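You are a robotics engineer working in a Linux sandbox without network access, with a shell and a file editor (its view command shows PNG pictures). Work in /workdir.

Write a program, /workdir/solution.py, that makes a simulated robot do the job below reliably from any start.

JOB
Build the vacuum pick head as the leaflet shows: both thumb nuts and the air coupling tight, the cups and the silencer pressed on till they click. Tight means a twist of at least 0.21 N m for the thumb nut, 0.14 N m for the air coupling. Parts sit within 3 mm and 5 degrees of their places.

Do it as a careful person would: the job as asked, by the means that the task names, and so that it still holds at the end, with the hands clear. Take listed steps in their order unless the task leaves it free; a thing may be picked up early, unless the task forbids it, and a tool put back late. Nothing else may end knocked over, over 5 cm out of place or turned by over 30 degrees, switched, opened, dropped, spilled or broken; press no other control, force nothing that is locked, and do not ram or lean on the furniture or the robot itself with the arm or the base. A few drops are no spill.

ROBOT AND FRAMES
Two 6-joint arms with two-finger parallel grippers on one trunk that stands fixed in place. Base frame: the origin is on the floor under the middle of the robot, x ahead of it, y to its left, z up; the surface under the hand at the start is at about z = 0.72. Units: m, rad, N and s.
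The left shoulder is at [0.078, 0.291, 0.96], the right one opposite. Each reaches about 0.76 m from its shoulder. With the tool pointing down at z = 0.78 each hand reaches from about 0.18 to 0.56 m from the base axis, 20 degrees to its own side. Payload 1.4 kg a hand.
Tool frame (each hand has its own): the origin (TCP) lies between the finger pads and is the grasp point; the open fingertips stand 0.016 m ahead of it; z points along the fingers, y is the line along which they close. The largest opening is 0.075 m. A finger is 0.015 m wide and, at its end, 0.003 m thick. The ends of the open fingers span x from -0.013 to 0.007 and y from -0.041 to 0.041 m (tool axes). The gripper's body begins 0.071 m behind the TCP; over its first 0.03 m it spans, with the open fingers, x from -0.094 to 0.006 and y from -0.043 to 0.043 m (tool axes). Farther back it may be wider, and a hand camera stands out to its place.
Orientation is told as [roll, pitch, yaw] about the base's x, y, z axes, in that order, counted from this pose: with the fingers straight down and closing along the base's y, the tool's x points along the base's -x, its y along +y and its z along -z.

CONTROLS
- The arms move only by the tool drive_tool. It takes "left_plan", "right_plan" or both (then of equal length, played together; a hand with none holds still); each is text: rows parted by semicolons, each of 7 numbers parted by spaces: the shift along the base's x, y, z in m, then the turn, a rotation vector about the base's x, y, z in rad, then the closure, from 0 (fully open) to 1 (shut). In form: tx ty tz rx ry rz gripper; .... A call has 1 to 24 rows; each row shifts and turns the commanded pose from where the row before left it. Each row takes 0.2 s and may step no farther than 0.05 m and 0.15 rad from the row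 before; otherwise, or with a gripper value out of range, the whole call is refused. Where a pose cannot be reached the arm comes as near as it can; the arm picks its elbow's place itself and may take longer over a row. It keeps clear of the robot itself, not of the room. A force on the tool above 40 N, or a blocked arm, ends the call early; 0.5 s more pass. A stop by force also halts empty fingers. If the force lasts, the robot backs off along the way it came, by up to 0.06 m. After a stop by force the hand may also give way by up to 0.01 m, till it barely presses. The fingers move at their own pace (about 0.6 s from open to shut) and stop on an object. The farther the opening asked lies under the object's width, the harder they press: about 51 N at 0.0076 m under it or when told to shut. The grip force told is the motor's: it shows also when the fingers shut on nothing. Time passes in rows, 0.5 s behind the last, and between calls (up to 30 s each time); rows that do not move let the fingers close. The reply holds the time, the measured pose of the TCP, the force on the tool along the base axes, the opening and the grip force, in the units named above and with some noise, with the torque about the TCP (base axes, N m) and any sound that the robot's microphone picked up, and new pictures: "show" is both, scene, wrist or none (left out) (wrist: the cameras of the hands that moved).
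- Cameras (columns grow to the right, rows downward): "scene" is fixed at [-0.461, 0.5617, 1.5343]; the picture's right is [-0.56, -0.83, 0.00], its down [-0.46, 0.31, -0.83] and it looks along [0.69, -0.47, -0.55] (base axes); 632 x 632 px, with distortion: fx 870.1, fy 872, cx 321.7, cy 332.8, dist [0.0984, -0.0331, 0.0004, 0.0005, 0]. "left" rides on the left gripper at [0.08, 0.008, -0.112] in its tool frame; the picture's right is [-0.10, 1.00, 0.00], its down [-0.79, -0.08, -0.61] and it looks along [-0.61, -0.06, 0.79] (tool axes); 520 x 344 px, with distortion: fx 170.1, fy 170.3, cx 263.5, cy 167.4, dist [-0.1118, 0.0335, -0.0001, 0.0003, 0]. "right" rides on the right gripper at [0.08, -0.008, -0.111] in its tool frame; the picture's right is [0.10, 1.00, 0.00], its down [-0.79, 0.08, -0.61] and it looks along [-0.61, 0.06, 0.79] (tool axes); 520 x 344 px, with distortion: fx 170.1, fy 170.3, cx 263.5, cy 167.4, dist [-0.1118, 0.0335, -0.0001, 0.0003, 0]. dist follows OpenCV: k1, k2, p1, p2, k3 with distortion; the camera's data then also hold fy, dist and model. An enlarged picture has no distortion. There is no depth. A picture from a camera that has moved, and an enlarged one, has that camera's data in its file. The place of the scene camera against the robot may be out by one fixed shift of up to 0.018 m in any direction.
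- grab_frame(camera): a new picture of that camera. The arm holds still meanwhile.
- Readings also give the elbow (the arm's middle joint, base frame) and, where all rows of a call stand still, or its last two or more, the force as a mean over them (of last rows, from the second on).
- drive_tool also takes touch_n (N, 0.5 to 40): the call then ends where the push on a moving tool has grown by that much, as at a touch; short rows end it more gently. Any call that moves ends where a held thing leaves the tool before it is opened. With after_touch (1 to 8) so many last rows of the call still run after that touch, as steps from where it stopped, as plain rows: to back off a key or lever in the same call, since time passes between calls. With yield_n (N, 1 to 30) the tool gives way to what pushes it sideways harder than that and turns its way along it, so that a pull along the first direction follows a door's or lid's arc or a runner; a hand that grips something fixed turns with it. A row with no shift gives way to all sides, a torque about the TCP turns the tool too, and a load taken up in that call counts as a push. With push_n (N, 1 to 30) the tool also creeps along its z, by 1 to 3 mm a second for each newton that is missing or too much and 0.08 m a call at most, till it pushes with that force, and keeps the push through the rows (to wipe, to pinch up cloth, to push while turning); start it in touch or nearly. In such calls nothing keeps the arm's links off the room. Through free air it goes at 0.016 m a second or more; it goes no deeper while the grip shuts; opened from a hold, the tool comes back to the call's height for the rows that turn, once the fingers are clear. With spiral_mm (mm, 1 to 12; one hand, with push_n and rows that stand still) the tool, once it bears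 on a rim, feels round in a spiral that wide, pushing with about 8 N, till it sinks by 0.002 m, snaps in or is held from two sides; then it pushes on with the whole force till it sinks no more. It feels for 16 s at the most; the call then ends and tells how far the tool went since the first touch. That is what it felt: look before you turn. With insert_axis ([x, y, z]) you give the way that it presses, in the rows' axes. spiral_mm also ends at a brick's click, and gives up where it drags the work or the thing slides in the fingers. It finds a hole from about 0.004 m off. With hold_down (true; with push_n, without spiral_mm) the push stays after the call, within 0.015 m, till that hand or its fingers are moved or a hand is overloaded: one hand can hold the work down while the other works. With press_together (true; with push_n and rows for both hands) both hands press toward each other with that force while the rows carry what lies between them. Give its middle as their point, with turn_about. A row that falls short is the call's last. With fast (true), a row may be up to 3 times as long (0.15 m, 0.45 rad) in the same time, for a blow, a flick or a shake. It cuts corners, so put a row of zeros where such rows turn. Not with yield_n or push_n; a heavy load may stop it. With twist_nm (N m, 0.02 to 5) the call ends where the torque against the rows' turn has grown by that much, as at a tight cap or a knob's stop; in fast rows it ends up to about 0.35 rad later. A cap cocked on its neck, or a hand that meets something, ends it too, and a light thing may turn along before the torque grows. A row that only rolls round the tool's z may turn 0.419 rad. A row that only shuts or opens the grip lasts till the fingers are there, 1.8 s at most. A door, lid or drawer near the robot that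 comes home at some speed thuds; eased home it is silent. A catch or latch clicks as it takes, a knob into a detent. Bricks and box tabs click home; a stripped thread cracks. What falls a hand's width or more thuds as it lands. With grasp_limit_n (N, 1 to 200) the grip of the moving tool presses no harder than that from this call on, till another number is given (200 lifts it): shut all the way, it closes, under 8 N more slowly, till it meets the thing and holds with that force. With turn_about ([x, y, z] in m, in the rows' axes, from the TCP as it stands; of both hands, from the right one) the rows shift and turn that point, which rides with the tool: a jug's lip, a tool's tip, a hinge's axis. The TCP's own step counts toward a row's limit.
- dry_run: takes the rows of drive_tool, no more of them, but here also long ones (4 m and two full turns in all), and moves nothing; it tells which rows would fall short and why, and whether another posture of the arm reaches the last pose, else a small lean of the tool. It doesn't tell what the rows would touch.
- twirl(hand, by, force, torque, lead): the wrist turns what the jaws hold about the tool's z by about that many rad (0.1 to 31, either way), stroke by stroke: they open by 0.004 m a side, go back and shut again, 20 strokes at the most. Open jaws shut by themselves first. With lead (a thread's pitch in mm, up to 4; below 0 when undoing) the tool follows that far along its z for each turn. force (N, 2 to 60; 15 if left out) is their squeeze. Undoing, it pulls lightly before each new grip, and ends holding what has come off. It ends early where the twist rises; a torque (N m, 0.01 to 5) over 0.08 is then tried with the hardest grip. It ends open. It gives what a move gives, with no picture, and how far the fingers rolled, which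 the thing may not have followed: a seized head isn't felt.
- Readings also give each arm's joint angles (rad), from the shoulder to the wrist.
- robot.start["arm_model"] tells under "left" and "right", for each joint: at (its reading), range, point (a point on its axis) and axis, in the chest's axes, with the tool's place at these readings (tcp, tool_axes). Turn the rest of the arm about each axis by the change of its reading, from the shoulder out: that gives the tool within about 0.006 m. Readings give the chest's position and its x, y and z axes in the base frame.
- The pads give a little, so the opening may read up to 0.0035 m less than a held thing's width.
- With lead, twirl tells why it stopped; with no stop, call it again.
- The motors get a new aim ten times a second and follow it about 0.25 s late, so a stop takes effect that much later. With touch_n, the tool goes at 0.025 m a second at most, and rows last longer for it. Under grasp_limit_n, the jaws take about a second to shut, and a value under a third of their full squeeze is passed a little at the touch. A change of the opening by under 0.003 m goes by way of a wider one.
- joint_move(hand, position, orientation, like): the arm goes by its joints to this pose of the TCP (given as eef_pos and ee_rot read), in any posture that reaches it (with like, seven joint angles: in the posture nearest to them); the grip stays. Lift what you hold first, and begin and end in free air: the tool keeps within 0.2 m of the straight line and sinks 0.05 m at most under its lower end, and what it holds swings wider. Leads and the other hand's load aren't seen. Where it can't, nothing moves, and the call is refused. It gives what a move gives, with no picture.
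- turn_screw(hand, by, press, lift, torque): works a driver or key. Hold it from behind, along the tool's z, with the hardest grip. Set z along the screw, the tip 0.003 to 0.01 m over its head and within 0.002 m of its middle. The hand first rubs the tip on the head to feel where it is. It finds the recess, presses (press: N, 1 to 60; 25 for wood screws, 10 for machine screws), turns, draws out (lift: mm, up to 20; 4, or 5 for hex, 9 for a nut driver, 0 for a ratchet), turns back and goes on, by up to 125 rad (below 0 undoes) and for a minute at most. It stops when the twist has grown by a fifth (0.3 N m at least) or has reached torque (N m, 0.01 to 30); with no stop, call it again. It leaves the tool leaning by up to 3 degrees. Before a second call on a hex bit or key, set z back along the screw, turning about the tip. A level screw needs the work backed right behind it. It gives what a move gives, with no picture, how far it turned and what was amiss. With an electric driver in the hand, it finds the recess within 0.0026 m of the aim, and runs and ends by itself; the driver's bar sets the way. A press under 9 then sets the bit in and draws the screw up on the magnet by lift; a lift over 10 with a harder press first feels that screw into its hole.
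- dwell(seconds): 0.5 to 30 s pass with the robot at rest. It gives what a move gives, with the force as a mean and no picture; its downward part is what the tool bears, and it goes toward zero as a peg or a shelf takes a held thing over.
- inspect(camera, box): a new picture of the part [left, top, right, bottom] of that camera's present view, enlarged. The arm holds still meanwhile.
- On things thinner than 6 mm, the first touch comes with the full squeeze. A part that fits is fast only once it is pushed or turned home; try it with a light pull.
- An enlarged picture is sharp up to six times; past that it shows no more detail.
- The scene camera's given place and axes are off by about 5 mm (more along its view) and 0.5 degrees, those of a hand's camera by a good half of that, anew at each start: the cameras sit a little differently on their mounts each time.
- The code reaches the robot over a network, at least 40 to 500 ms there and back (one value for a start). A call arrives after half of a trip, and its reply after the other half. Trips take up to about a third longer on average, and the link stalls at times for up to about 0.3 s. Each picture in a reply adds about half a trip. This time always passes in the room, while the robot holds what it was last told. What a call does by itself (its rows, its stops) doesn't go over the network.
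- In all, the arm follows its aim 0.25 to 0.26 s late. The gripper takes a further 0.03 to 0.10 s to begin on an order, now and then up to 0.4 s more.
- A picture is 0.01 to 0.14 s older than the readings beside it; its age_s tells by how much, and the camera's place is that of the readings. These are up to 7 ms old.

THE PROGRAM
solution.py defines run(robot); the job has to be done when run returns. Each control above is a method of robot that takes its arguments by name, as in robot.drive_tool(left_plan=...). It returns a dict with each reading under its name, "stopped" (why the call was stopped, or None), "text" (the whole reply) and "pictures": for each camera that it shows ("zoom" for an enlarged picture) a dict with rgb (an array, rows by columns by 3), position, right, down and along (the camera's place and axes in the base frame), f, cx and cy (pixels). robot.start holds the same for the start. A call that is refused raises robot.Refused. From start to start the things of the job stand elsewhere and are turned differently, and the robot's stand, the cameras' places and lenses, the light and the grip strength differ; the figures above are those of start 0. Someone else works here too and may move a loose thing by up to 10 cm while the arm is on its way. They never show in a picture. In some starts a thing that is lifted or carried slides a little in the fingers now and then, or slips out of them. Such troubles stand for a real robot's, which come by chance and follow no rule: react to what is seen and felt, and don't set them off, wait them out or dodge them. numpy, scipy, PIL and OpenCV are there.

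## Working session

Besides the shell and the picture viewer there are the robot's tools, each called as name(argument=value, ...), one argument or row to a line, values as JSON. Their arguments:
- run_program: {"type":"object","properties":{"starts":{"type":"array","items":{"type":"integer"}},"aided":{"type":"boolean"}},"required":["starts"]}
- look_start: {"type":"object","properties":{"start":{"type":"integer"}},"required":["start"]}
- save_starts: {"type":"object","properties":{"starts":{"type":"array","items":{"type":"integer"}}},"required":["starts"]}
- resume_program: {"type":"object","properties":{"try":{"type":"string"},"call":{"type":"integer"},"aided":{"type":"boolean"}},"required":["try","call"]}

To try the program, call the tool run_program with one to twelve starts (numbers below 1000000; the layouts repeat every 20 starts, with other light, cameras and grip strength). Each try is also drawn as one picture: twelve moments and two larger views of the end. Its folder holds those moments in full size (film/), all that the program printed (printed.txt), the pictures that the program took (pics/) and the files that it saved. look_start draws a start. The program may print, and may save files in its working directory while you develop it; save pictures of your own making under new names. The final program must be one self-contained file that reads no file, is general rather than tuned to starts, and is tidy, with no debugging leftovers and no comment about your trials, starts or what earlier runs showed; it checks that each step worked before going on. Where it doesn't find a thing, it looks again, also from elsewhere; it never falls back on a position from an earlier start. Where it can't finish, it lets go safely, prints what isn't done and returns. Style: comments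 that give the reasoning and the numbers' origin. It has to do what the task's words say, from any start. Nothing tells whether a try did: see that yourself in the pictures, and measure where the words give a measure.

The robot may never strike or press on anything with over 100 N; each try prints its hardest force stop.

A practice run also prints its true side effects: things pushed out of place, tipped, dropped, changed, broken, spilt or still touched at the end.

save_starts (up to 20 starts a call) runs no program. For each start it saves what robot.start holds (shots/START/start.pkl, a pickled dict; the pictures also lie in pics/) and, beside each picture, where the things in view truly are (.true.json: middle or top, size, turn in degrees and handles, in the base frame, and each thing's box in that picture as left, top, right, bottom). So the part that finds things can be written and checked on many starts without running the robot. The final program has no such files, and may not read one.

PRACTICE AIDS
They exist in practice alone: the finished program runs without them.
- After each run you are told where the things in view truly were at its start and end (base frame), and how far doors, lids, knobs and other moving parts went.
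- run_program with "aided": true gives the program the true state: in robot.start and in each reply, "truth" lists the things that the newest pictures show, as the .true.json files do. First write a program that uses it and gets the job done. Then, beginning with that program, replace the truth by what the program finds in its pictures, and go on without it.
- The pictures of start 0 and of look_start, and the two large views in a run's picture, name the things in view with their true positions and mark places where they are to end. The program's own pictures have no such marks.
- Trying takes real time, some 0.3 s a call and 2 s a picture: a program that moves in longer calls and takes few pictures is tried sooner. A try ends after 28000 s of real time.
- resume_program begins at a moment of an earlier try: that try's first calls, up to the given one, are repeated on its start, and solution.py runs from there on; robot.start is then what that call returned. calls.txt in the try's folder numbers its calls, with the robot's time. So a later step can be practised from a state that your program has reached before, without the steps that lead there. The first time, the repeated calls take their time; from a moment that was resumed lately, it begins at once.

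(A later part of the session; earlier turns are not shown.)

```bash
cd /workdir && sed -n 1930,2340p solution.py
```

```text
            if count and 1.2 * MM < gap(hand.load, aim)[2] < depth:
                hand.press(2 + 2 * count)  # it may be in already, and only rub on the wall
                hand.press(3)  # the hand bends by up to 0.3 mm for each newton, which would pass for depth
            yield hand.load
            miss = gap(hand.load, aim)
            way = miss[:3] * (1, 1, 0)
            offset += unit(way) * np.clip(1.3 * norm(way), 1.2 * MM, 3 * MM)  # more would drag the manifold along
            spin += miss[5]

    def push_home(self, place, seat):
        """Pushes ever harder until the part is down, and has clicked if it is one that clicks."""
        hand = self.hand
        hand.correct(hand.holding(shifted(seat, -UP * 3 * MM)), stride=5 * MM)
        for force in (4, 8, 14, 22):
            hand.press(force)
            if "snap" in hand.heard if place.shape in CLICKING else gap(seat, hand.load)[2] < 2 * MM:
                return
        if place.shape in CLICKING or gap(seat, hand.load)[2] > place.depth / 2:
            raise Trouble(f"{place} does not go home")

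    def screw(self, place, grip, yaws):
        """Runs a part down its thread in strokes from the first of the yaws to the last, and tightens it.

        Fingertips that rub on the manifold feel just like the seat, so a second, higher grip has to confirm it.
        """
        hand, shape, thing = self.hand, place.shape, place.thing
        stroke = PITCH * (yaws[0] - yaws[1]) / (2 * math.pi)
        at = lambda yaw: grip.pose(self.bench.placed(thing), yaw)
        rise = self.hover(self.bench.placed(thing), at(np.mean(yaws)), grip)
        height = self.height_over_seat(place)
        thing.frame = place.frame @ pose(UP * height)
        self.come_down(at(np.mean(yaws)), rise)
        crank, snug, seems_tight = Crank(hand, at, yaws), height < 1.5 * MM, False
        while height > -2.5 * MM:  # the fingers lose up to a tenth of a stroke
            crank.wind_back(grip.opening(shape))
            hand.grip(0, grasp_limit_n=FULL_GRIP)
            if hand.opening < 1.6 * shape.grip_radius:
                raise Missing(f"{place} is not between the fingers")
            # The stop on the twist comes late, so the strokes that may meet the seat are slow.
            snug = snug or crank.swing(yaws[1], 0.12 if height > stroke + 0.5 * MM else 0.06, twist_nm=0.1)
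            if snug or hand.twist > 0.15:
                tight = crank.tighten(TIGHT[shape])
                if tight and seems_tight:
                    thing.frame = place.frame
                    return self.let_go(self.bench.placed(thing).hull[:, 2].max(), grip.opening(shape))
                snug, seems_tight = tight or hand.twist > 0.12, tight
            height -= stroke
            thing.frame = place.frame @ pose(UP * (max(height, 0) + 2 * MM * seems_tight))
        raise Trouble(f"{place} does not get tight")

    def pull(self, stud, grip, yaw, way):
        """Drags the manifold by one of its studs."""
        hand = self.hand
        rise = self.hover(self.bench.placed(stud), grip.pose(self.bench.placed(stud), yaw), grip)
        self.follow_manifold(self.manifold_shot(5 * MM))
        target = grip.pose(self.bench.placed(stud), yaw)
        self.come_down(target, rise)
        hand.grip(0, grasp_limit_n=FULL_GRIP)
        # The soft arm trails by about 12 mm under the manifold's friction.
        hand.drive(np.array(hand.route([shifted(target, way + unit(way) * 12 * MM)], 6 * MM)) + hand.lead, still=1)
        # The bar turns about a point near its other stud.
        along, across, _ = gap(target, hand.pose)[:3] @ self.belief.manifold[:3, :3]
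        self.belief.place_manifold(self.belief.manifold @ flat_pose(along, 0.45 * across, 0, 0.55 * across / stud.frame[0, 3]), 8, 3)
        self.let_go(self.bench.placed(stud).hull[:, 2].max(), grip.opening(STUD))
        self.follow_manifold(self.manifold_shot(15 * MM))


# ---------------------------------------------------------------- the job

EASY_REACH = 0.555  # m from an arm's axis, at which a place needs about 24 degrees of lean
# A lying part is taken with the tool leant toward its foot, as far as the table lets the camera down.
# Leant back by the rest of a right angle, the tool then holds it upright.
RAISING_LEANS = np.array([46, 40]) * DEG
ROLLS = np.array([0, -10, 10, -20, 20, -28, 28]) * DEG
SURVEY_SPOTS = {"left": [(0.48, 0.43), (0.58, 0.27), (0.37, 0.27), (0.37, 0)],
                "right": [(0.37, -0.27), (0.58, -0.27), (0.53, 0)]}
# A search begins from the sides of the first survey, where changes show best, and goes on from others.
SURVEY_SWINGS = (-40, 40), (-15, 60), (-60, 15)
SURVEY_BOX = [153, 10, 373, 156]  # the part of the view above the fingers


class Job(Fitter):
    """Decides what is done next, and by which hand."""

    def __init__(self, robot):
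        super().__init__(robot)
        self.steps = [[Place(STEM, x, 0, 0, -20) for x in HOLES],  # in the leaflet's order
                      [Place(KEEPER, 0, 0, 26, 4)],
                      [Place(NUT, x, 0, 24, 12) for x in STUDS],
                      [Place(CUP, x, 0, 34, 26) for x in HOLES],
                      [Place(COUPLING, *AIR_IN, 0, -8.8)],
                      [Place(SILENCER, *EXHAUST, 0, -12)]]
        self.places = sum(self.steps, [])
        self.origin = None  # where the manifold was found

    def seat(self, place):
        """A part as it would stand in the room at that place."""
        return Thing(place.shape, self.belief.manifold @ place.frame)

    # ---- finding out where everything is

    def prepare(self):
        for hand in self.hands:
            hand.park()
        self.belief.place_manifold(flat_pose(0.5, 0, 0, 0), 50, 10)  # the middle of what the hands reach
        for hand in self.hands:
            self.use(hand)
            hand.calibrate_eye()
            if hand is self.hands[0]:
                self.find_manifold()
            self.persist(self.calibrate_arm)
        self.survey(SURVEY_SWINGS[0])
        self.origin = self.belief.manifold

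    def find_manifold(self):
        """Searches 17 cm round the manifold's believed place, from several sides if need be."""
        believed = self.belief.manifold
        for swing, tilt in ((0, 25), (35, 30), (-35, 30), (0, 45)):
            if self.hand.face(believed[:3, 3], swing, tilt, 0.34):
                shot = self.manifold_shot(0.1)
                found = self.search_manifold(shot, 0.17, np.arange(-180, 180, 5), 2.5 * MM)
                self.belief.place_manifold(shot.camera @ found, 50, 10)
                if self.fit_manifold(self.manifold_shot(0.04), 0.03, least=0.75):
                    return
                self.belief.place_manifold(believed, 50, 10)
        raise Trouble("the manifold is not found")

    def calibrate_arm(self):
        """Looks at the manifold from postures like those of the work, which shows how the joints are off."""
        hand, seen = self.hand, 0
        for along, swing, tilt, distance in ((0, 0, 25, 0.3), (0.07, 0, 30, 0.25), (0.07, 50, 25, 0.23),
                                             (0, -45, 40, 0.23), (-0.05, 10, 50, 0.23)):
            manifold = self.belief.manifold
            point = manifold[:3, 3] + manifold[:3, 0] * np.sign(manifold[1, 0]) * hand.sign * along
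            if hand.face(point, swing, tilt, distance):
                span = 0.015 if seen else 0.05
                seen += self.fit_manifold(self.manifold_shot(span + 0.01), span, least=0.75)
        if seen < 3:
            raise Trouble(f"the {hand.side} hand does not see the manifold")

    def survey(self, swings):
        """Takes stock of the loose parts, seen at both of these swings."""
        shots = []
        for hand in sorted(self.hands, key=lambda hand: hand is not self.hand):
            self.use(hand)
            for spot in SURVEY_SPOTS[hand.side]:
                shots += [hand.picture(SURVEY_BOX) for swing in swings if hand.face(np.r_[spot, TRAY_TOP], swing, 30, 0.36)]
                swings = swings[::-1]
        bench = self.bench
        bench.loose = []
        bench.take_stock(Survey(shots), self.lacking())
        for thing in [thing for thing in bench.loose if not bench.in_tray(thing) and thing.shape is not KEEPER]:
            bench.loose.remove(thing)
            self.examine(thing.middle, self.stray_shapes())
        for point in bench.clutter() if self.stray_shapes() else []:
            self.examine(point, self.stray_shapes())
            if not self.stray_shapes():
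                break

    def lacking(self):
        """How many parts of each shape are neither in their places nor known to lie about."""
        return Counter(place.shape for place in self.places if not place.thing) - Counter(thing.shape for thing in self.bench.loose)

    def stray_shapes(self):
        return [shape for shape in self.lacking() if shape is not KEEPER]

    # ---- planning

    def ways_to_take(self, place, margin, rolls):
        """Yields (cost, hand, part, grip, yaw) for the ways to take a part for this place.

        Best is a grip that also suits the place. Otherwise the part will be set down and taken anew,
        which costs 10 each time.
        """
        shape, seat = place.shape, self.seat(place)
        things = [thing for thing in self.bench.loose if thing.shape is shape]
        on_manifold = [thing for thing in things if self.bench.floor(thing.waist) > TABLE + 30 * MM]
        things = on_manifold or things  # those are in the way
        for hand, lean, end in itertools.product(self.hands, LEANS, seat.yaws() or [None]):
            # The long plate is not swung round on its way.
            yaws = lambda thing: [thing.suited(end)] if shape is KEEPER else []
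            putting = self.bench.gripping(hand, seat, Grip(lean, CLOSE_MARGIN), yaws(seat))[0]
            for thing in things:
                for waist, roll in itertools.product(shape.waists if thing.lies else [shape.waist], rolls if thing.lies else [0]):
                    grip = Grip(lean, margin, waist, roll)
                    cost, yaw = self.bench.gripping(hand, thing, grip, yaws(thing))
                    cost += 2 * (lean + abs(roll)) + 2 * hand.distance(thing.waist) + 0.5 * (waist != shape.waist)
                    yield cost + (min(putting, 10) if thing.stands else 20 if thing.lies else 30), hand, thing, grip, yaw
        for hand, lean, thing in itertools.product(self.hands, RAISING_LEANS, things):
            if not thing.stands:
                grip = Grip(lean, margin, shape.waist)
                cost, yaw = self.bench.gripping(hand, thing, grip, thing.yaws()[:1])
                yield cost - 2 * lean + (12 if thing.lies else 22), hand, thing, grip, yaw

    def take(self, place):
        """Picks up a part for this place; with less margin, or rolled aside, only if nothing else will do."""
        for margin, rolls in ((LOOSE_MARGIN, [0]), (CLOSE_MARGIN, ROLLS)):
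            ways = [way for way in self.ways_to_take(place, margin, rolls) if way[0] < math.inf]
            if ways:
                _, hand, thing, grip, yaw = min(ways, key=lambda way: way[0] + 10 * place.failures[way[1], way[3]])
                place.tried = hand, grip
                self.use(hand)
                return self.pick(thing, grip, yaw)
        hemmed = [thing for thing in self.bench.loose if thing.shape is place.shape and thing.examined]
        if not hemmed:
            raise Missing(f"no {place.shape.name} is found within reach")
        self.rake(hemmed[0])

    def fetch(self, place):
        """Gets a part into a hand that can bring it to the place. Returns the tool's yaw for that."""
        for _ in range(8):
            if not self.hand.held:
                self.take(place)
            if self.hand.held:
                hand, seat = self.hand, self.seat(place)
                yaws = seat.yaws() and [seat.suited(heading(hand.load[:3, 0]))]
                _, yaw = self.bench.stance(hand, lambda yaw: hand.holding(flat_pose(*seat.frame[:3, 3], yaw)),
                                           2 * place.shape.grip_radius + CLOSE_MARGIN, yaws=yaws, least=-0.02)
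                if yaw is not None:
                    return yaw
                self.lay_aside(self.nearer_hand(seat.waist))
        raise Trouble(f"no grip suits {place}")

    def lay_aside(self, taker):
        """Sets the held part down for that hand to take, as nearly upright as the grip allows."""
        hand, shape = self.hand, self.hand.held.shape
        for frame in self.rests(taker):
            opening = 2 * shape.radius + LOOSE_MARGIN
            if self.bench.stance(hand, lambda _: hand.holding(frame), opening, yaws=[heading(frame[:3, 1]) - 90 * DEG])[0] < 3:
                return self.set_down(frame)
        raise Trouble(f"there is no place to set the {shape.name} down")

    def rests(self, taker):
        """Yields frames at which the held part could be let go, the best first."""
        hand, shape = self.hand, self.hand.held.shape
        if shape is KEEPER:
            home = self.bench.keeper_home
            yield flat_pose(*home.frame[:3, 3], home.suited(heading(hand.load[:3, 0])))
            return
        spots = self.bench.free_spots(shape.radius + 20 * MM)
        spots = spots[np.minimum(hand.distance(spots), taker.distance(spots)) > 0.24]
        spots = spots[np.argsort(np.maximum(hand.distance(spots), taker.distance(spots)))][:60]
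        held_at = tilt_of(DOWN @ hand.held.frame[:3, :3])  # its tilt under an upright tool
        for tilt in np.r_[np.unique([0, shape.sway / 2, shape.sway]), np.array([90, 100, 180]) * DEG] * np.sign(held_at):
            if abs(tilt - held_at) > 55 * DEG:
                continue  # leant that far, the hand is sure to meet the table
            lying = 60 * DEG < abs(tilt) < 120 * DEG
            for swing, spot in itertools.product(sorted(np.arange(-160, 181, 20) * DEG, key=abs), spots[::1 + lying]):
                yaw = hand.bearing(spot) + swing + math.pi * (lying and tilt < 0)  # a lying part's foot goes ahead
                thing = Thing(shape, resting(shape, spot, leaning(yaw, tilt)))
                raising = lambda: self.bench.gripping(hand, thing, Grip(RAISING_LEANS[0], waist=shape.waist), thing.yaws()[:1])[0]
                # Turned far it cannot be raised, but it is out of the hand and can be turned farther.
                if abs(tilt) < 60 * DEG or abs(swing) > 90 * DEG or raising() < 1.5:
                    yield hand.clear_of_table(thing.frame)

    def stroke_for(self, place):
        """The hand, the grip and the two yaws of the longest stroke that turns a part at its place."""
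        seat, blocks = self.seat(place), self.bench.blocks(place.thing)
        points = hand_points(2 * place.shape.grip_radius + SWING_MARGIN)
        strokes = []
        for hand in self.hands:
            swings = np.arange(100, -101, -10)
            yaws = hand.bearing(seat.waist) + swings * DEG
            for lean in np.arange(0, 41, 4) * DEG:  # behind the cups, only a narrow band both reaches and clears them
                grip = Grip(lean, SWING_MARGIN)
                targets = [grip.pose(seat, yaw) for yaw in yaws]
                room = [self.bench.room(carry(target, points), blocks) if hand.slack_at(target) > 0.06 else -math.inf
                        for target in targets]
                # The hand comes down in the middle of the stroke.
                entries = [hand.slack_at(shifted(target, 40 * MM * UP)) for target in targets]
                for first in range(len(yaws)):
                    for last in range(first + 3, min(first + 15, len(yaws))):
                        least, slack = min(room[first:last + 1]), entries[(first + last) // 2]
                        if least > -0.5 * MM and slack > 0:
                            # Long, centred on the arm's direction, upright, 3 mm clear of all else, and not stretched.
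                            worth = (swings[first] - swings[last] - 0.1 * abs(swings[first] + swings[last])
                                     - 2 * lean / DEG - 15 * max(0, 3 - least / MM) - 300 * max(0, 0.12 - slack))
                            strokes.append((worth, hand, grip, yaws[[first, last]]))
        if not strokes:
            raise Trouble(f"no hand can turn {place}")
        return max(strokes, key=lambda stroke: stroke[0])[1:]

    # ---- working

    def work(self):
        self.prepare()
        self.persist(self.draw_near)
        for step in self.steps:
            # The farthest place first: it needs the most lean, which the nearest part allows best.
            hand = min(self.hands, key=lambda hand: sum(
                hand.distance(thing.waist) for thing in self.bench.loose if thing.shape is step[0].shape))
            for place in sorted(step, key=lambda place: -hand.distance(self.seat(place).waist)):
                self.persist(lambda: self.fill(place), place)

    def persist(self, action, place=None):
        """Tries an action up to nine times, and takes stock anew between the tries."""
        for attempt in range(9):
            try:
                if attempt:
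                    self.recover(place, keep_hold=attempt % 2, swings=SURVEY_SWINGS[(attempt - 1) % 3])
                return action()
            except Trouble as trouble:
                print(f"Not yet: {trouble}.")
                if place:
                    place.failures[place.tried] += 1
        raise Trouble("nine tries in a row have failed")

    def draw_near(self):
        """Drags the manifold toward the arms if its places need much lean, by well under 5 cm and 30 degrees."""
        seats = np.array([place.frame[:3, 3] for place in self.places])
        blocks = self.bench.surroundings()

        def cost(shift, spin):
            frame = shifted(self.origin, (-shift, 0, 0)) @ flat_pose(0, 0, 0, spin)
            farthest = np.min([hand.distance(carry(frame, seats)) for hand in self.hands], axis=0).max()
            blocked = beside(carry(frame, MANIFOLD_EDGES[:, :3]), blocks)[0].min() < 12 * MM
            return max(farthest, EASY_REACH) + 0.25 * shift + 0.02 * abs(spin) + blocked * (shift > 0), frame

        goal = min([cost(0, 0)] + [cost(shift * MM, spin * DEG) for shift in (24, 32, 40) for spin in range(-15, 16, 5)],
                   key=lambda choice: choice[0])[1]
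        for _ in range(4):
            way_of = lambda stud: ((goal - self.belief.manifold) @ stud.frame)[:3, 3]
            stud = max(self.bench.fitted, key=lambda stud: norm(way_of(stud)))
            if norm(way_of(stud)) < 12 * MM:
                return
            stances = [(*self.bench.gripping(hand, self.bench.placed(stud), Grip(lean), without=stud), lean, hand)
                       for hand in self.hands for lean in LEANS]
            _, yaw, lean, hand = min(stances, key=lambda stance: stance[0] + 2 * stance[2])
            if yaw is None:
                return
            self.use(hand)
            self.pull(stud, Grip(lean), yaw, way_of(stud))

    def fill(self, place):
        if not place.thing:
            self.insert(place, self.fetch(place))
        if place.awaits_click:
            raise Trouble(f"{place} has not clicked")
        if place.shape in TIGHT:
            hand, grip, yaws = self.stroke_for(place)
            self.use(hand)
            self.screw(place, grip, yaws)
        height = self.height_over_seat(place)
        if height > (1.5 if place.shape in TIGHT else 2.2) * MM:  # the measure scatters by 0.3 mm, and 0.5 on the cups
            raise Trouble(f"{place} stands {height / MM:.0f} mm too high")
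        place.done = True

    def back_off(self):
        """Takes the hand straight up out of whatever it was doing."""
        hand = self.hand
        with suppress(Trouble):  # the robot may tell of a slip only at the next move
            hand.relax()
        if not hand.held:
            hand.grip(min(FULL_OPENING, hand.opening + CLOSE_MARGIN))
        if hand.pose[2, 3] < TRAVEL_HEIGHT - 0.03:
            hand.move(hand.eased(shifted(hand.pose, UP * 45 * MM)), stride=12 * MM)

    def recover(self, place, keep_hold, swings):
        """Finds out afresh how things stand. A part that is still held may be put down, as its grip may be to blame."""
        self.back_off()
        self.find_manifold()
        if self.hand.held:
            if not keep_hold:
                self.lay_aside(self.hand)
        elif place and not self.review(place):
            self.survey(swings)

    def review(self, place):
        """Whether a part is seen at this place. One that is not fast there counts as loose again."""
        seat = self.seat(place)
        self.use(self.nearer_hand(seat.waist))
        self.hand.face(seat.waist, 0, 45, 0.2)
        if place.thing:
            self.bench.fitted.remove(place.thing)
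            place.thing = None
        try:
            height = self.height_over_seat(place)
        except Missing:
            return False
        if height < (place.depth - 2 * MM if place.shape in TIGHT else 2 * MM) and not place.awaits_click:
            self.occupy(place, height)
        else:
            self.bench.loose.append(Thing(place.shape, shifted(self.seat(place).frame, UP * height)))
        return True

    def leave(self):
        """Puts down what is still held, and takes the hands clear."""
        self.back_off()
        if self.hand.held:
            self.lay_aside(self.hand)
        self.hand.park()


def run(robot):
    job = Job(robot)
    for stage in (job.work, job.leave):
        try:
            stage()
        except Exception as trouble:  # whatever has gone wrong, the hands must still let go and get clear
            print(f"Stopped: {trouble}.")
    left = [str(place) for place in job.places if not place.done]
    print("Not done: " + "; ".join(left) + "." if left else "The pick head is built.")
```

```bash
cd /workdir && ls runs/050_start149/pics | tail -40; ls runs/050_start151/pics | tail -60; cat dev/last.py
```

```text
818_zoom.json
818_zoom.png
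822_zoom.json
822_zoom.png
830_zoom.json
830_zoom.png
833_zoom.json
833_zoom.png
834_zoom.json
834_zoom.png
846_zoom.json
846_zoom.png
850_zoom.json
850_zoom.png
859_zoom.json
859_zoom.png
862_zoom.json
862_zoom.png
867_zoom.json
867_zoom.png
868_zoom.json
868_zoom.png
871_zoom.json
871_zoom.png
872_zoom.json
872_zoom.png
890_zoom.json
890_zoom.png
967_zoom.json
967_zoom.png
973_zoom.json
973_zoom.png
982_zoom.json
982_zoom.png
985_zoom.json
985_zoom.png
986_zoom.json
986_zoom.png
998_zoom.json
998_zoom.png
708_zoom.json
708_zoom.png
723_zoom.json
723_zoom.png
726_zoom.json
726_zoom.png
735_zoom.json
735_zoom.png
738_zoom.json
738_zoom.png
739_zoom.json
739_zoom.png
751_zoom.json
751_zoom.png
754_zoom.json
754_zoom.png
762_zoom.json
762_zoom.png
765_zoom.json
765_zoom.png
766_zoom.json
766_zoom.png
781_zoom.json
781_zoom.png
784_zoom.json
784_zoom.png
794_zoom.json
794_zoom.png
797_zoom.json
797_zoom.png
798_zoom.json
798_zoom.png
811_zoom.json
811_zoom.png
815_zoom.json
815_zoom.png
823_zoom.json
823_zoom.png
828_zoom.json
828_zoom.png
829_zoom.json
829_zoom.png
832_zoom.json
832_zoom.png
837_zoom.json
837_zoom.png
838_zoom.json
838_zoom.png
841_zoom.json
841_zoom.png
852_zoom.json
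852_zoom.png
860_zoom.json
860_zoom.png
863_zoom.json
863_zoom.png
864_zoom.json
864_zoom.png
886_zoom.json
886_zoom.png
import sys,glob,os,cv2,numpy as np
def pics(d): return sorted(glob.glob(d+'/pics/*_zoom.png'),key=lambda f:int(os.path.basename(f).split('_')[0]))
def tile(f,t):
    im=cv2.resize(cv2.imread(f),(480,320)); cv2.putText(im,t,(4,18),0,.6,(0,255,255),2); return im
def sheet(ims,cols,name):
    ims=ims+[0*ims[0]]*(-len(ims)%cols)
    cv2.imwrite('/workdir/view/'+name,np.vstack([np.hstack(ims[i:i+cols]) for i in range(0,len(ims),cols)]),[1,90])
if len(sys.argv)==2: sheet([tile(pics(d)[-1],d.split('start')[1]) for d in sorted(glob.glob('/workdir/runs/%s_*'%sys.argv[1]))],4,'o.jpg')
else: sheet([tile(f,os.path.basename(f)) for f in pics('/workdir/runs/'+sys.argv[1])[-int(sys.argv[2]):][:20]],4,sys.argv[3])
```

```bash
cd /workdir && python3 dev/last.py 050_start149 26 a.jpg; python3 dev/last.py 050_start151 32 b.jpg
```

```text
(no output)
```

View /workdir/view/a.jpg

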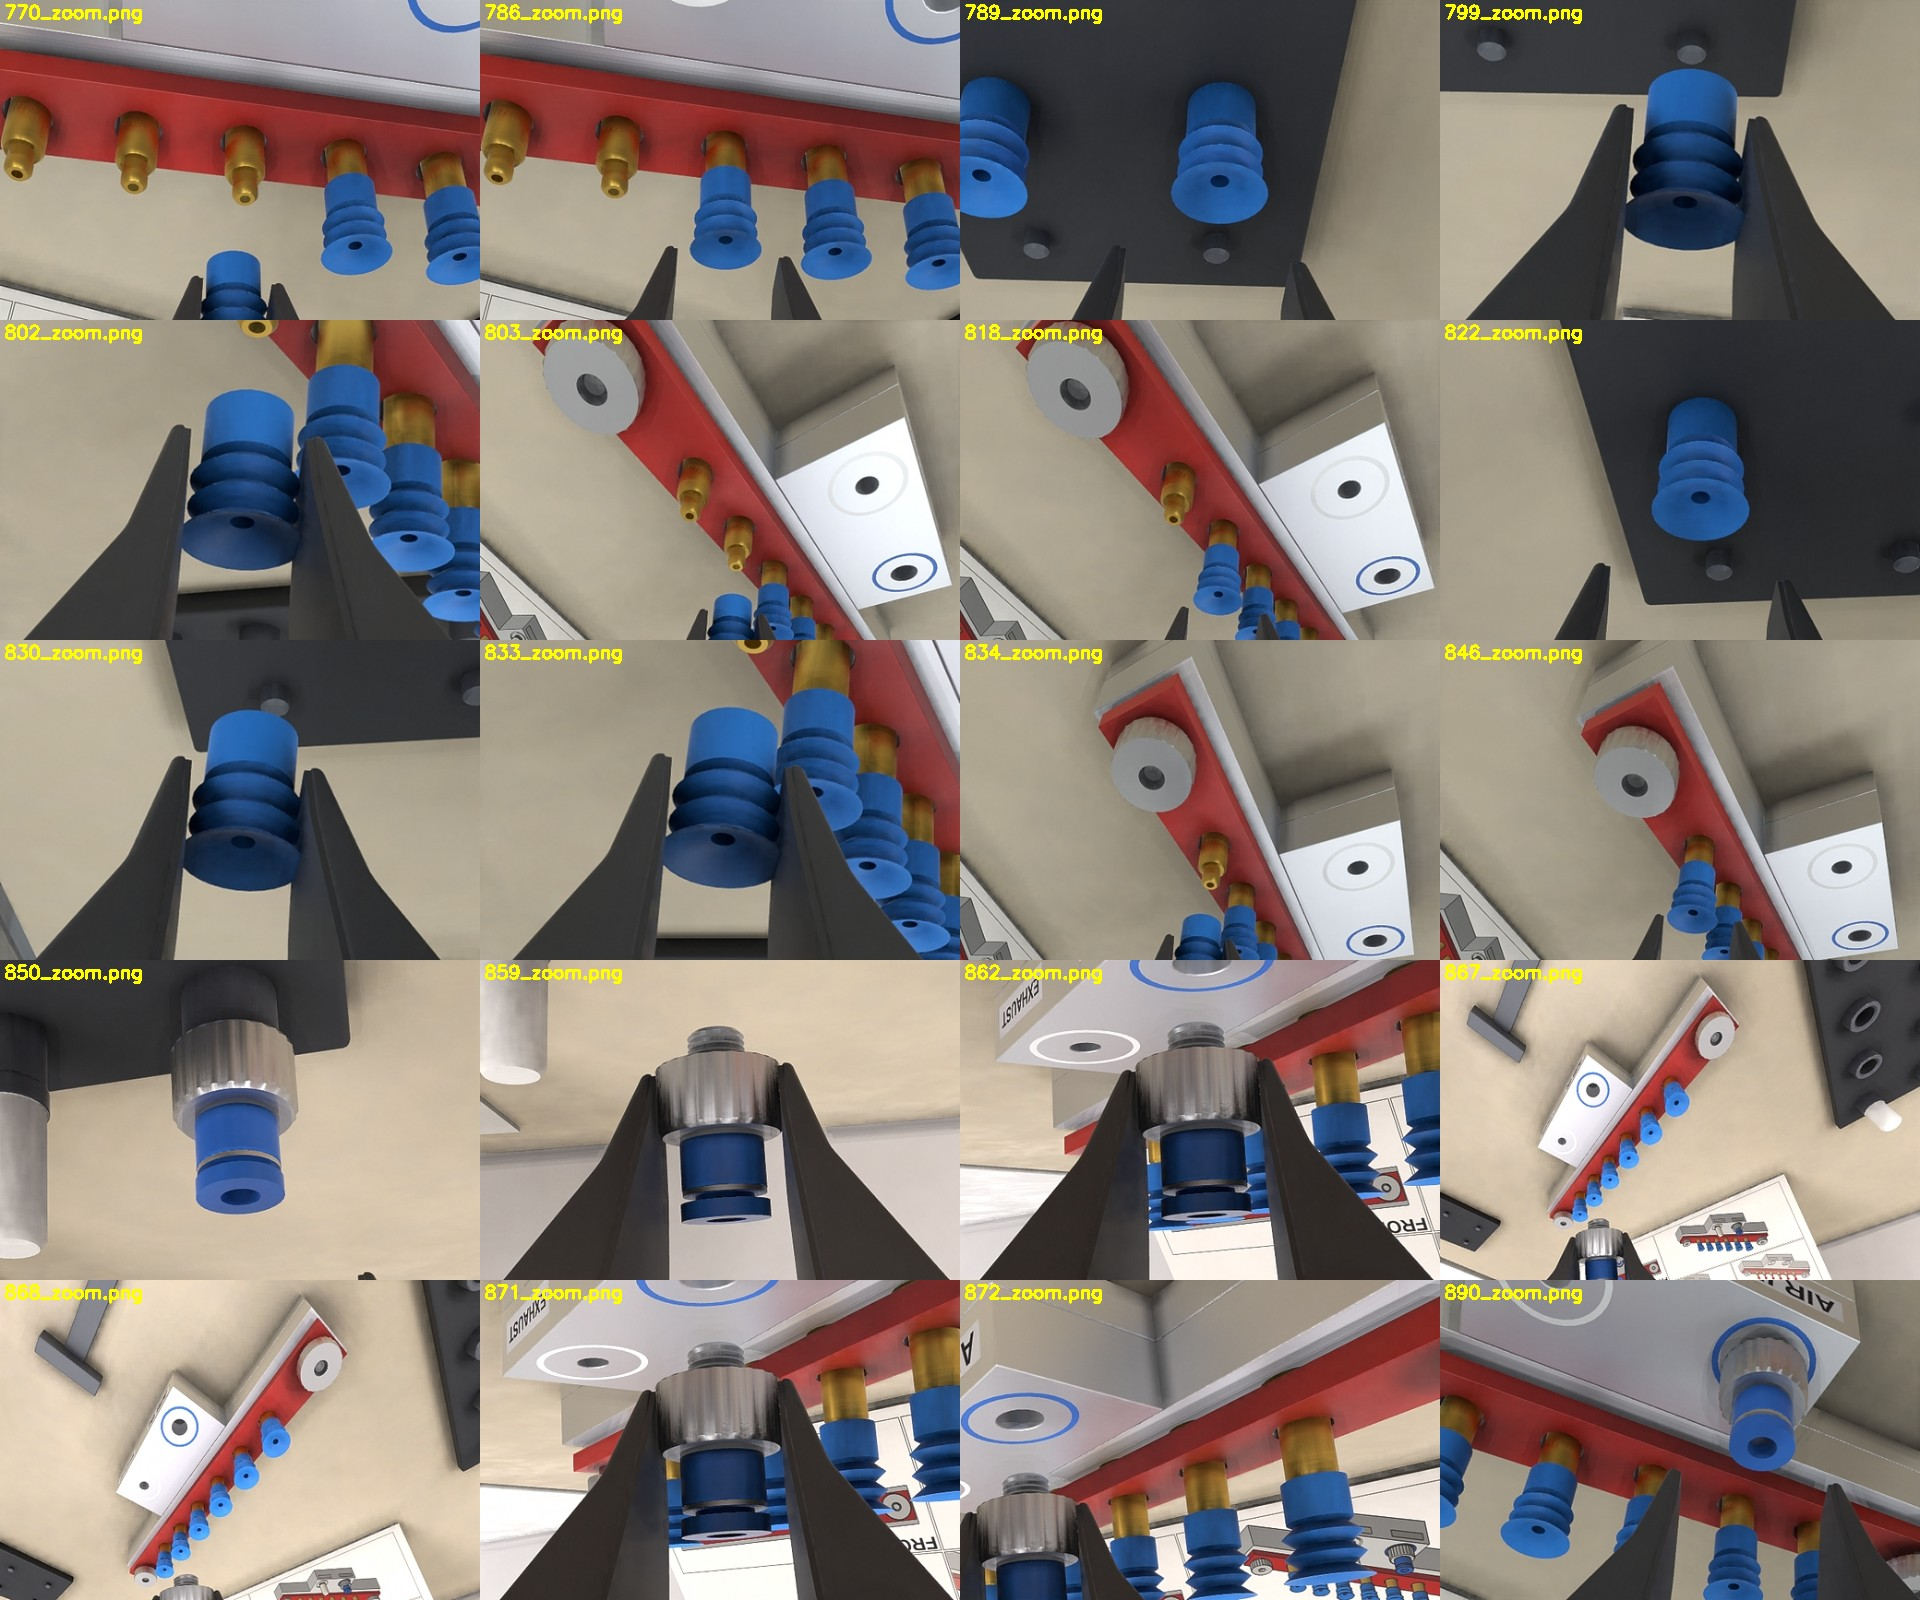

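View /workdir/view/b.jpg

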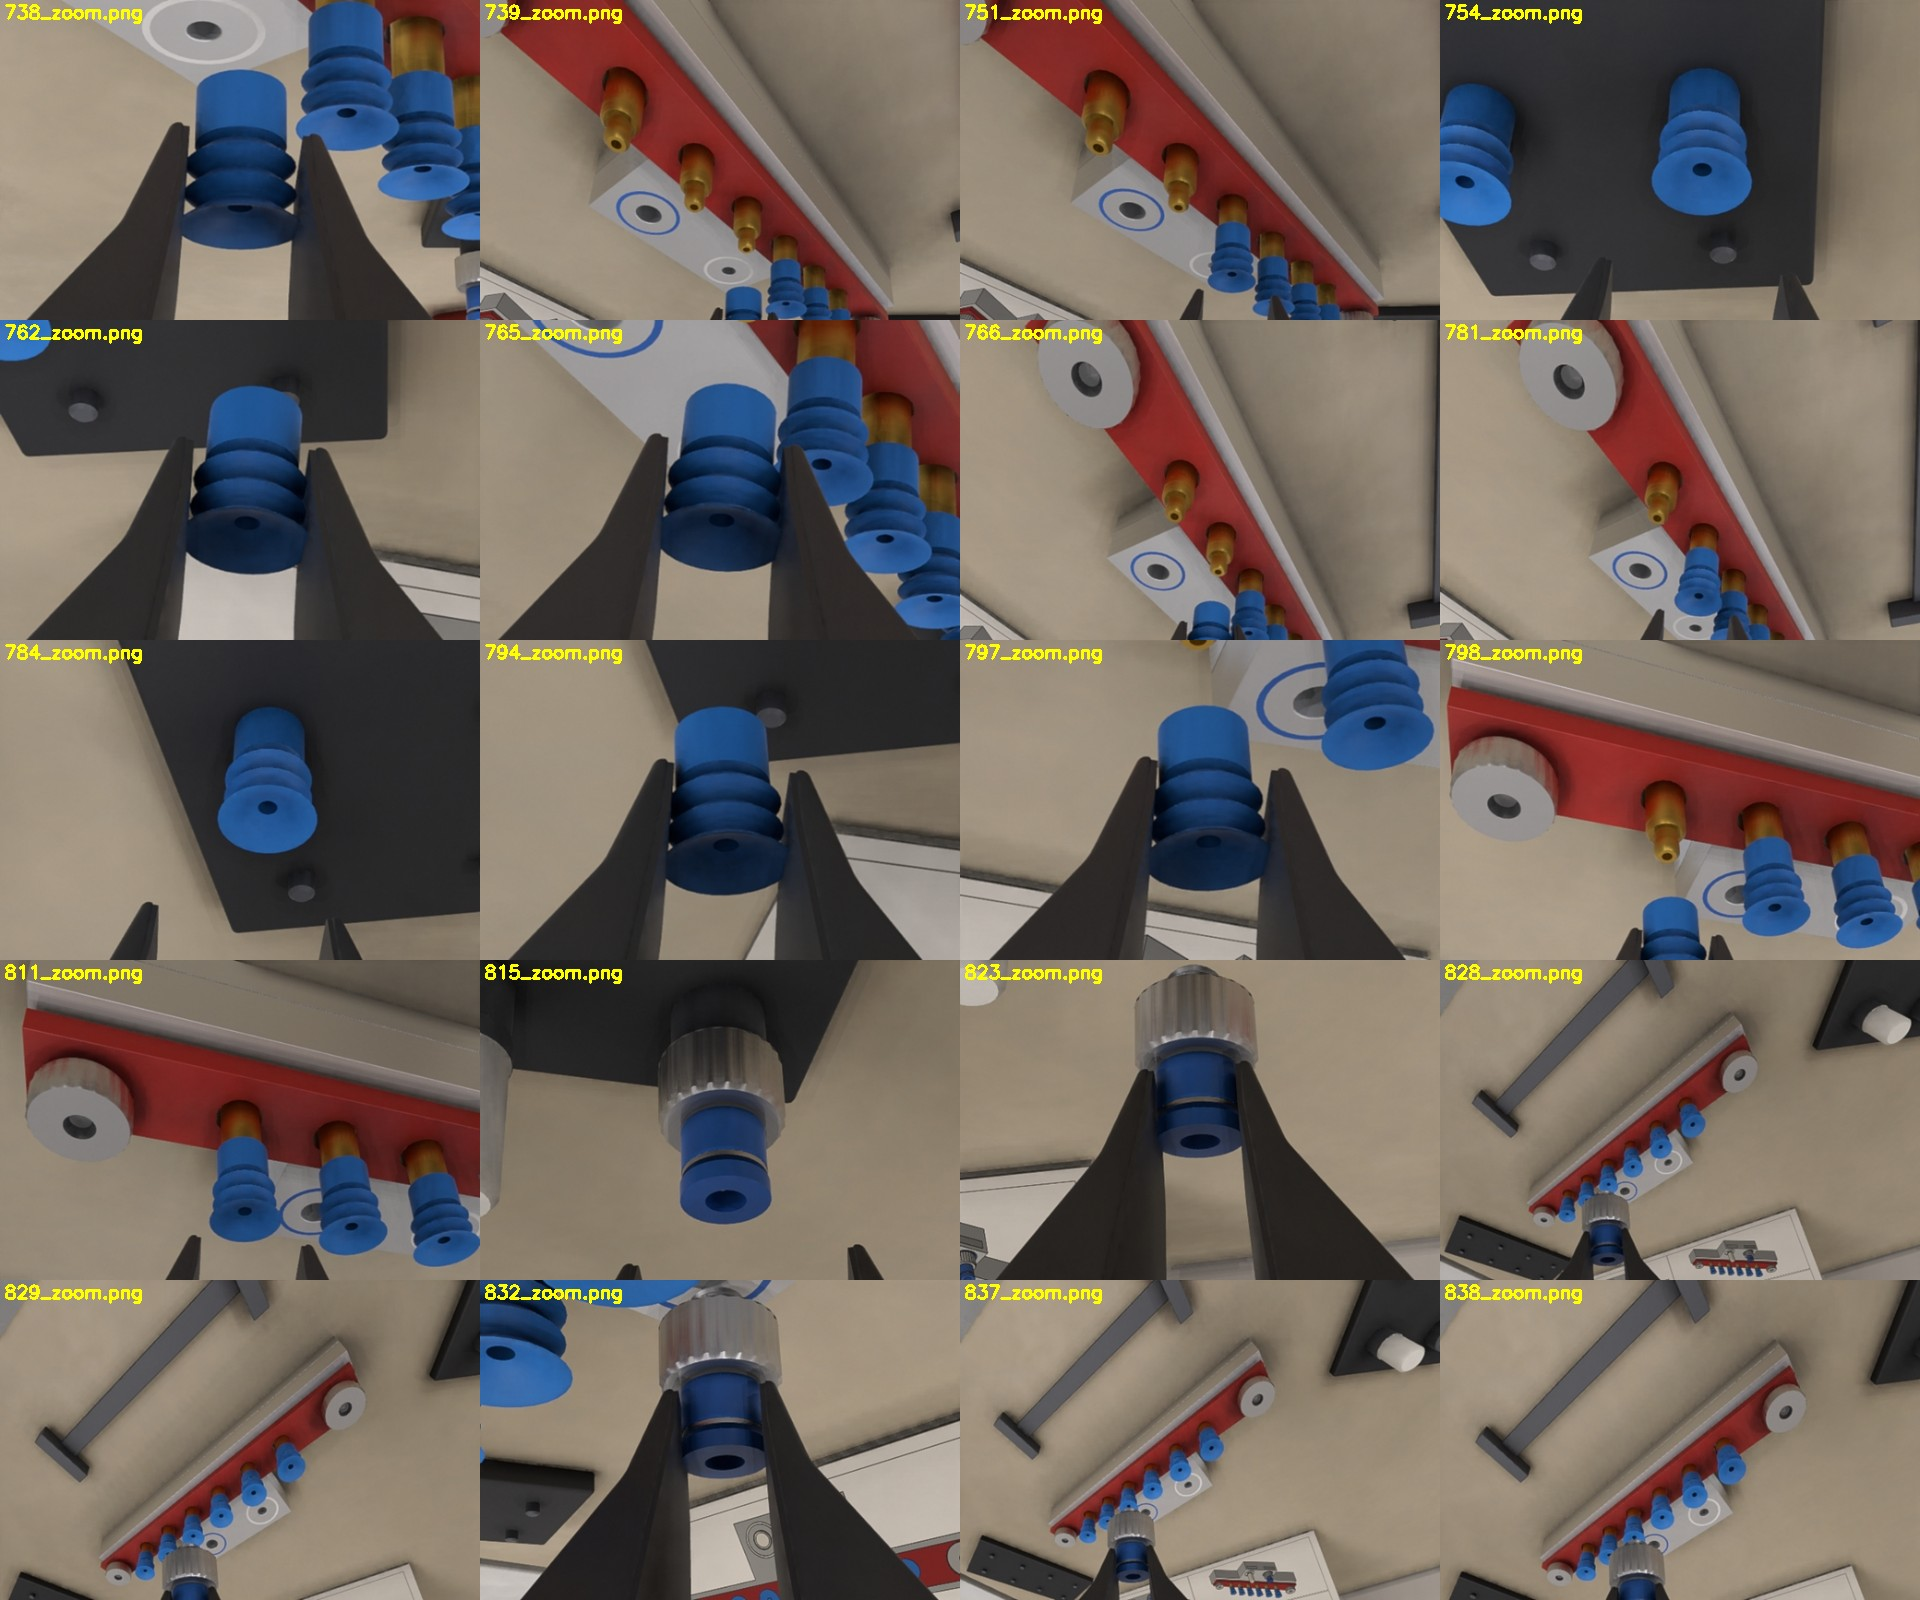

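```bash
cd /workdir && ls dev; cat dev/data.py | head -60; cat runs/050_start151/pics/823_zoom.json; grep -n "DBG" src/p50_fitter.py src/p20_arm.py src/p40_eyes.py| cut -c1-220
```

```text
a1.py
a3.py
a4.py
a5.py
a6.py
a7.py
a8.py
a9.py
b1.py
b10.py
b11.py
b2.py
b3.py
b4.py
b5.py
b6.py
b7.py
b8.py
b9.py
base.py
c1.py
calls.py
clicks.py
common.py
data.py
dbg.py
e1.py
e10.py
e11.py
e12.py
e13.py
e14.py
e15.py
e16.py
e17.py
e18.py
e19.py
e2.py
e20.py
e21.py
e22.py
e23.py
e24.py
e25.py
e26.py
e27.py
e28.py
e3.py
e4.py
e5.py
e6.py
e7.py
e8.py
e9.py
ed.py
far.py
far2.py
fit0.py
jsteps.py
last.py
lay.py
load.py
mk_resume.py
n1.py
n10.py
n11.py
n12.py
n13.py
n14.py
n15.py
n16.py
n17.py
n18.py
n19.py
n2.py
n20.py
n21.py
n22.py
n23.py
n24.py
n25.py
n26.py
n27.py
n28.py
n29.py
n3.py
n30.py
n31.py
n32.py
n33.py
n34.py
n35.py
n36.py
n37.py
n38.py
n39.py
n4.py
n40.py
n41.py
n42.py
n43.py
n44.py
n45.py
n46.py
n47.py
n48.py
n49.py
n5.py
n50.py
n51.py
n52.py
n6.py
n7.py
n8.py
n9.py
planall.py
plot.py
prof.py
resume.blob
solution_048.py
solution_050.py
solution_v44_final.py
src_v0
src_v34
src_v36
src_v37
src_v38
src_v38b
src_v39
src_v40
src_v41
src_v42
src_v43
src_v44
steps.py
sv.py
svt.py
t1.py
t2.py
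t3.py
t4.py
t5.py
t6.py
t7.py
t8.py
tau.py
tight.py
tr.py
truth.py
unused.py
vis0.py
vis1.py
exec(open('/workdir/dev/load.py').read())
SHAPES={s.name:s for s in (STEM,CUP,NUT,COUPLING,SILENCER,KEEPER,STUD)}
def data(pattern,tags,what=None):
    out=[]
    for d in sorted(glob.glob('/workdir/runs/'+pattern)):
        for k in pickle.load(open(d+'/kept.pkl','rb')):
            if k['tag'] in tags and (what is None or k.get('what')==what): k['run']=d.split('/')[-1]; out.append(k)
    return out
def draw(shot,fits,text='',size=260,pad=25):
    px=np.vstack([f.pixels for f in fits]); lo=px.min(0)-pad; hi=px.max(0)+pad; s=size/(hi-lo).max(); c=(lo+hi)/2
    M=np.array([[s,0,size/2-s*c[0]],[0,s,size/2-s*c[1]]]); im=cv2.warpAffine(shot.rgb,M,(size,size),flags=cv2.INTER_CUBIC)
    for f in fits:
        for q,g in zip(f.pixels,f.good): cv2.circle(im,tuple(int(round(x*8)) for x in M@np.r_[q,1]),6,(0,255,0) if g else (255,0,255),-1,cv2.LINE_AA,3)
    cv2.putText(im,text,(3,14),0,.45,(255,255,0),1); return im
def sheet(ims,cols):
    ims=ims+[0*ims[0]]*(-len(ims)%cols)
    cv2.imwrite('/workdir/view/o.jpg',np.vstack([np.hstack(ims[i:i+cols]) for i in range(0,len(ims),cols)])[...,::-1],[1,92])
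def krefit(k,shape,reaches=(10,6,4,3,2,2),shot=None,start=None):
    shot=shot or kshot(k)
    deck=-1 if k['tag']!='seat' else {'silencer':13,'coupling':9,'nut':1,'cup':-13,'stem':21,'keeper':-3}[shape.name]*MM
    model=lambda frame: unmasked(shot,frame,above(shape.edges(inv(frame)[:3,3]),deck),shot.mask)
    return shot,Fit(shot,k['guess'],k['prior'],model,reaches,k['frame'] if start is None else start)
def restore(k):
    J=Job(FakeRobot(int(k['run'].split('start')[1]))); B=J.bench
    def th(t):
        if not t: return None
        x=Thing(SHAPES[t[0]],t[1]); x.doubt=t[2]; return x
    J.belief.mean[:]=k['mean']; J.belief.cov[:]=k['cov']; B.loose=[th(t) for t in k['loose']]; B.fitted=[th(t) for t in k['fitted']]; B.trays=k['trays']; B.keeper_rest=k['rest']; B.walls=k['walls']; B.inland=k['inland']
    for h,(e,q,held) in zip(J.hands,k['hands']): h.eye,h.joints,h.held=e,q,th(held)
    J.hand=J.hands[k['hand']]
    for p,i in zip(J.places,k['places']): p.thing=None if i is None else B.fitted[i]
    return J
def resurvey(run,n=1,wanted=None):
    D=data(run,('survey%d'%n,)); J=Job(FakeRobot(int(run.split('start')[1]))); J.belief.mean[:]=D[0]['mean']
    J.bench.fitted=[Thing(SHAPES[a],f) for a,f in D[0]['fitted']]
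    w={s[0].shape:len(s)-sum(t.shape is s[0].shape for t in J.bench.fitted) for s in J.steps}
    J.sv=Survey([kshot(k) for k in D]); J.bench.take_stock(J.sv,wanted or w); return J
{"position": [0.4541, 0.3258, 0.8732], "right": [0.3288, 0.9395, 0.0963], "down": [0.3252, -0.2084, 0.9224], "along": [0.8867, -0.2719, -0.3741], "f": 772.8, "cx": 262.2, "cy": 214.8, "age_s": 0.049}src/p50_fitter.py:146:            SAY("tighten", self.hand.twist, (self.hand.command - self.hand.joints) * 1e3, TRUE(None, self.hand.pose))  #DBG
src/p50_fitter.py:198:        SHOW("man", shot, [fit], span, fit.evidence[2] * U6, bad=fit.share < 0.78)  #DBG
src/p50_fitter.py:235:        SHOW("load", shot, [fit], shape.name, step_between(hand.load, fit.place) * U6, bad=fit.share < 0.75)  #DBG
src/p50_fitter.py:245:        SHOW("part", shot, [fit], thing.shape.name, gap(thing.frame, fit.place) * U6, bad=fit.share < 0.7 or not thing.stands)  #DBG
src/p50_fitter.py:249:            SAY("   upended", sought(shot, Thing(thing.shape, thing.upended())).share)  #DBG
src/p50_fitter.py:269:        for shot in shots: SHOW("lying", shot, [sought(shot, found, 6)], found.shape.name, share, found.waist, found.frame[:3, 2], [s.name for s in shapes], bad=True)  #DBG
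src/p50_fitter.py:289:        SHOW("seat", shot, [fit], place.shape.name, step_between(guess, fit.frame) * U6, bad=fit.share < 0.7)  #DBG
src/p50_fitter.py:317:        SAY("grip", gap(hand.pose, target)[:3] * 1e3)  #DBG
src/p50_fitter.py:348:        SAY("set down", gap(frame, hand.load) * U6)  #DBG
src/p50_fitter.py:370:        SAY("rake", top, way * 1e3, yaw / DEG, lean / DEG, _)  #DBG
src/p50_fitter.py:375:        SAY("raked", gap(target, hand.pose) * U6, hand.force)  #DBG
src/p50_fitter.py:426:        SAY("rim", gap(entry, hand.load) * U6)  #DBG
src/p50_fitter.py:442:            trace = [gap(entry, aim) * U6, gap(entry, self.hand.load) * U6]  #DBG
src/p50_fitter.py:444:                trace.append(gap(entry, rest) * U6)  #DBG
src/p50_fitter.py:449:                    SAY("in", _, " ".join("(%.1f %.1f %.1f|%.1f)" % tuple(w[[0, 1, 2, 5]]) for w in trace))  #DBG
src/p50_fitter.py:452:            SAY("not in", " ".join("(%.1f %.1f %.1f|%.1f)" % tuple(w[[0, 1, 2, 5]]) for w in trace))  #DBG
src/p50_fitter.py:478:            SAY("pressed", force, gap(seat, hand.load) * U6, hand.heard)  #DBG
src/p50_fitter.py:499:            SAY("stroke", height * 1e3, gap(at(yaws[0]), hand.pose) * U6, TRUE(shape, hand.pose))  #DBG
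src/p50_fitter.py:505:            SAY("   end", snug, hand.twist, (crank.yaw - yaws[1]) / DEG, gap(at(crank.yaw), hand.pose) * U6, TRUE(shape, hand.pose))  #DBG
src/p50_fitter.py:508:                SAY("tight", tight, seems_tight, (yaws[0] - crank.yaw) / DEG)  #DBG
src/p50_fitter.py:530:        SAY("pulled", way * 1e3, gap(target, hand.pose) * U6)  #DBG
src/p20_arm.py:144:        self.force = np.array(reply.get(f"{self.side}_mean force", value("force")))  #DBG
src/p20_arm.py:201:        LOG(self, name, arguments, reply)  #DBG
src/p40_eyes.py:164:        SHOW("eye", shot, [fit], step_between(inv(self.eye), fit.frame) * U6, bad=fit.share < 0.6)  #DBG
```

```bash
cd /workdir && python3 - <<'E'
import cv2,numpy as np
ims=[cv2.resize(cv2.imread(f'runs/050_start151/pics/{n}_zoom.png'),(480,320)) for n in (841,852,860,863)]
cv2.imwrite('view/c.jpg',np.hstack(ims))
E
```

```text
(no output)
```

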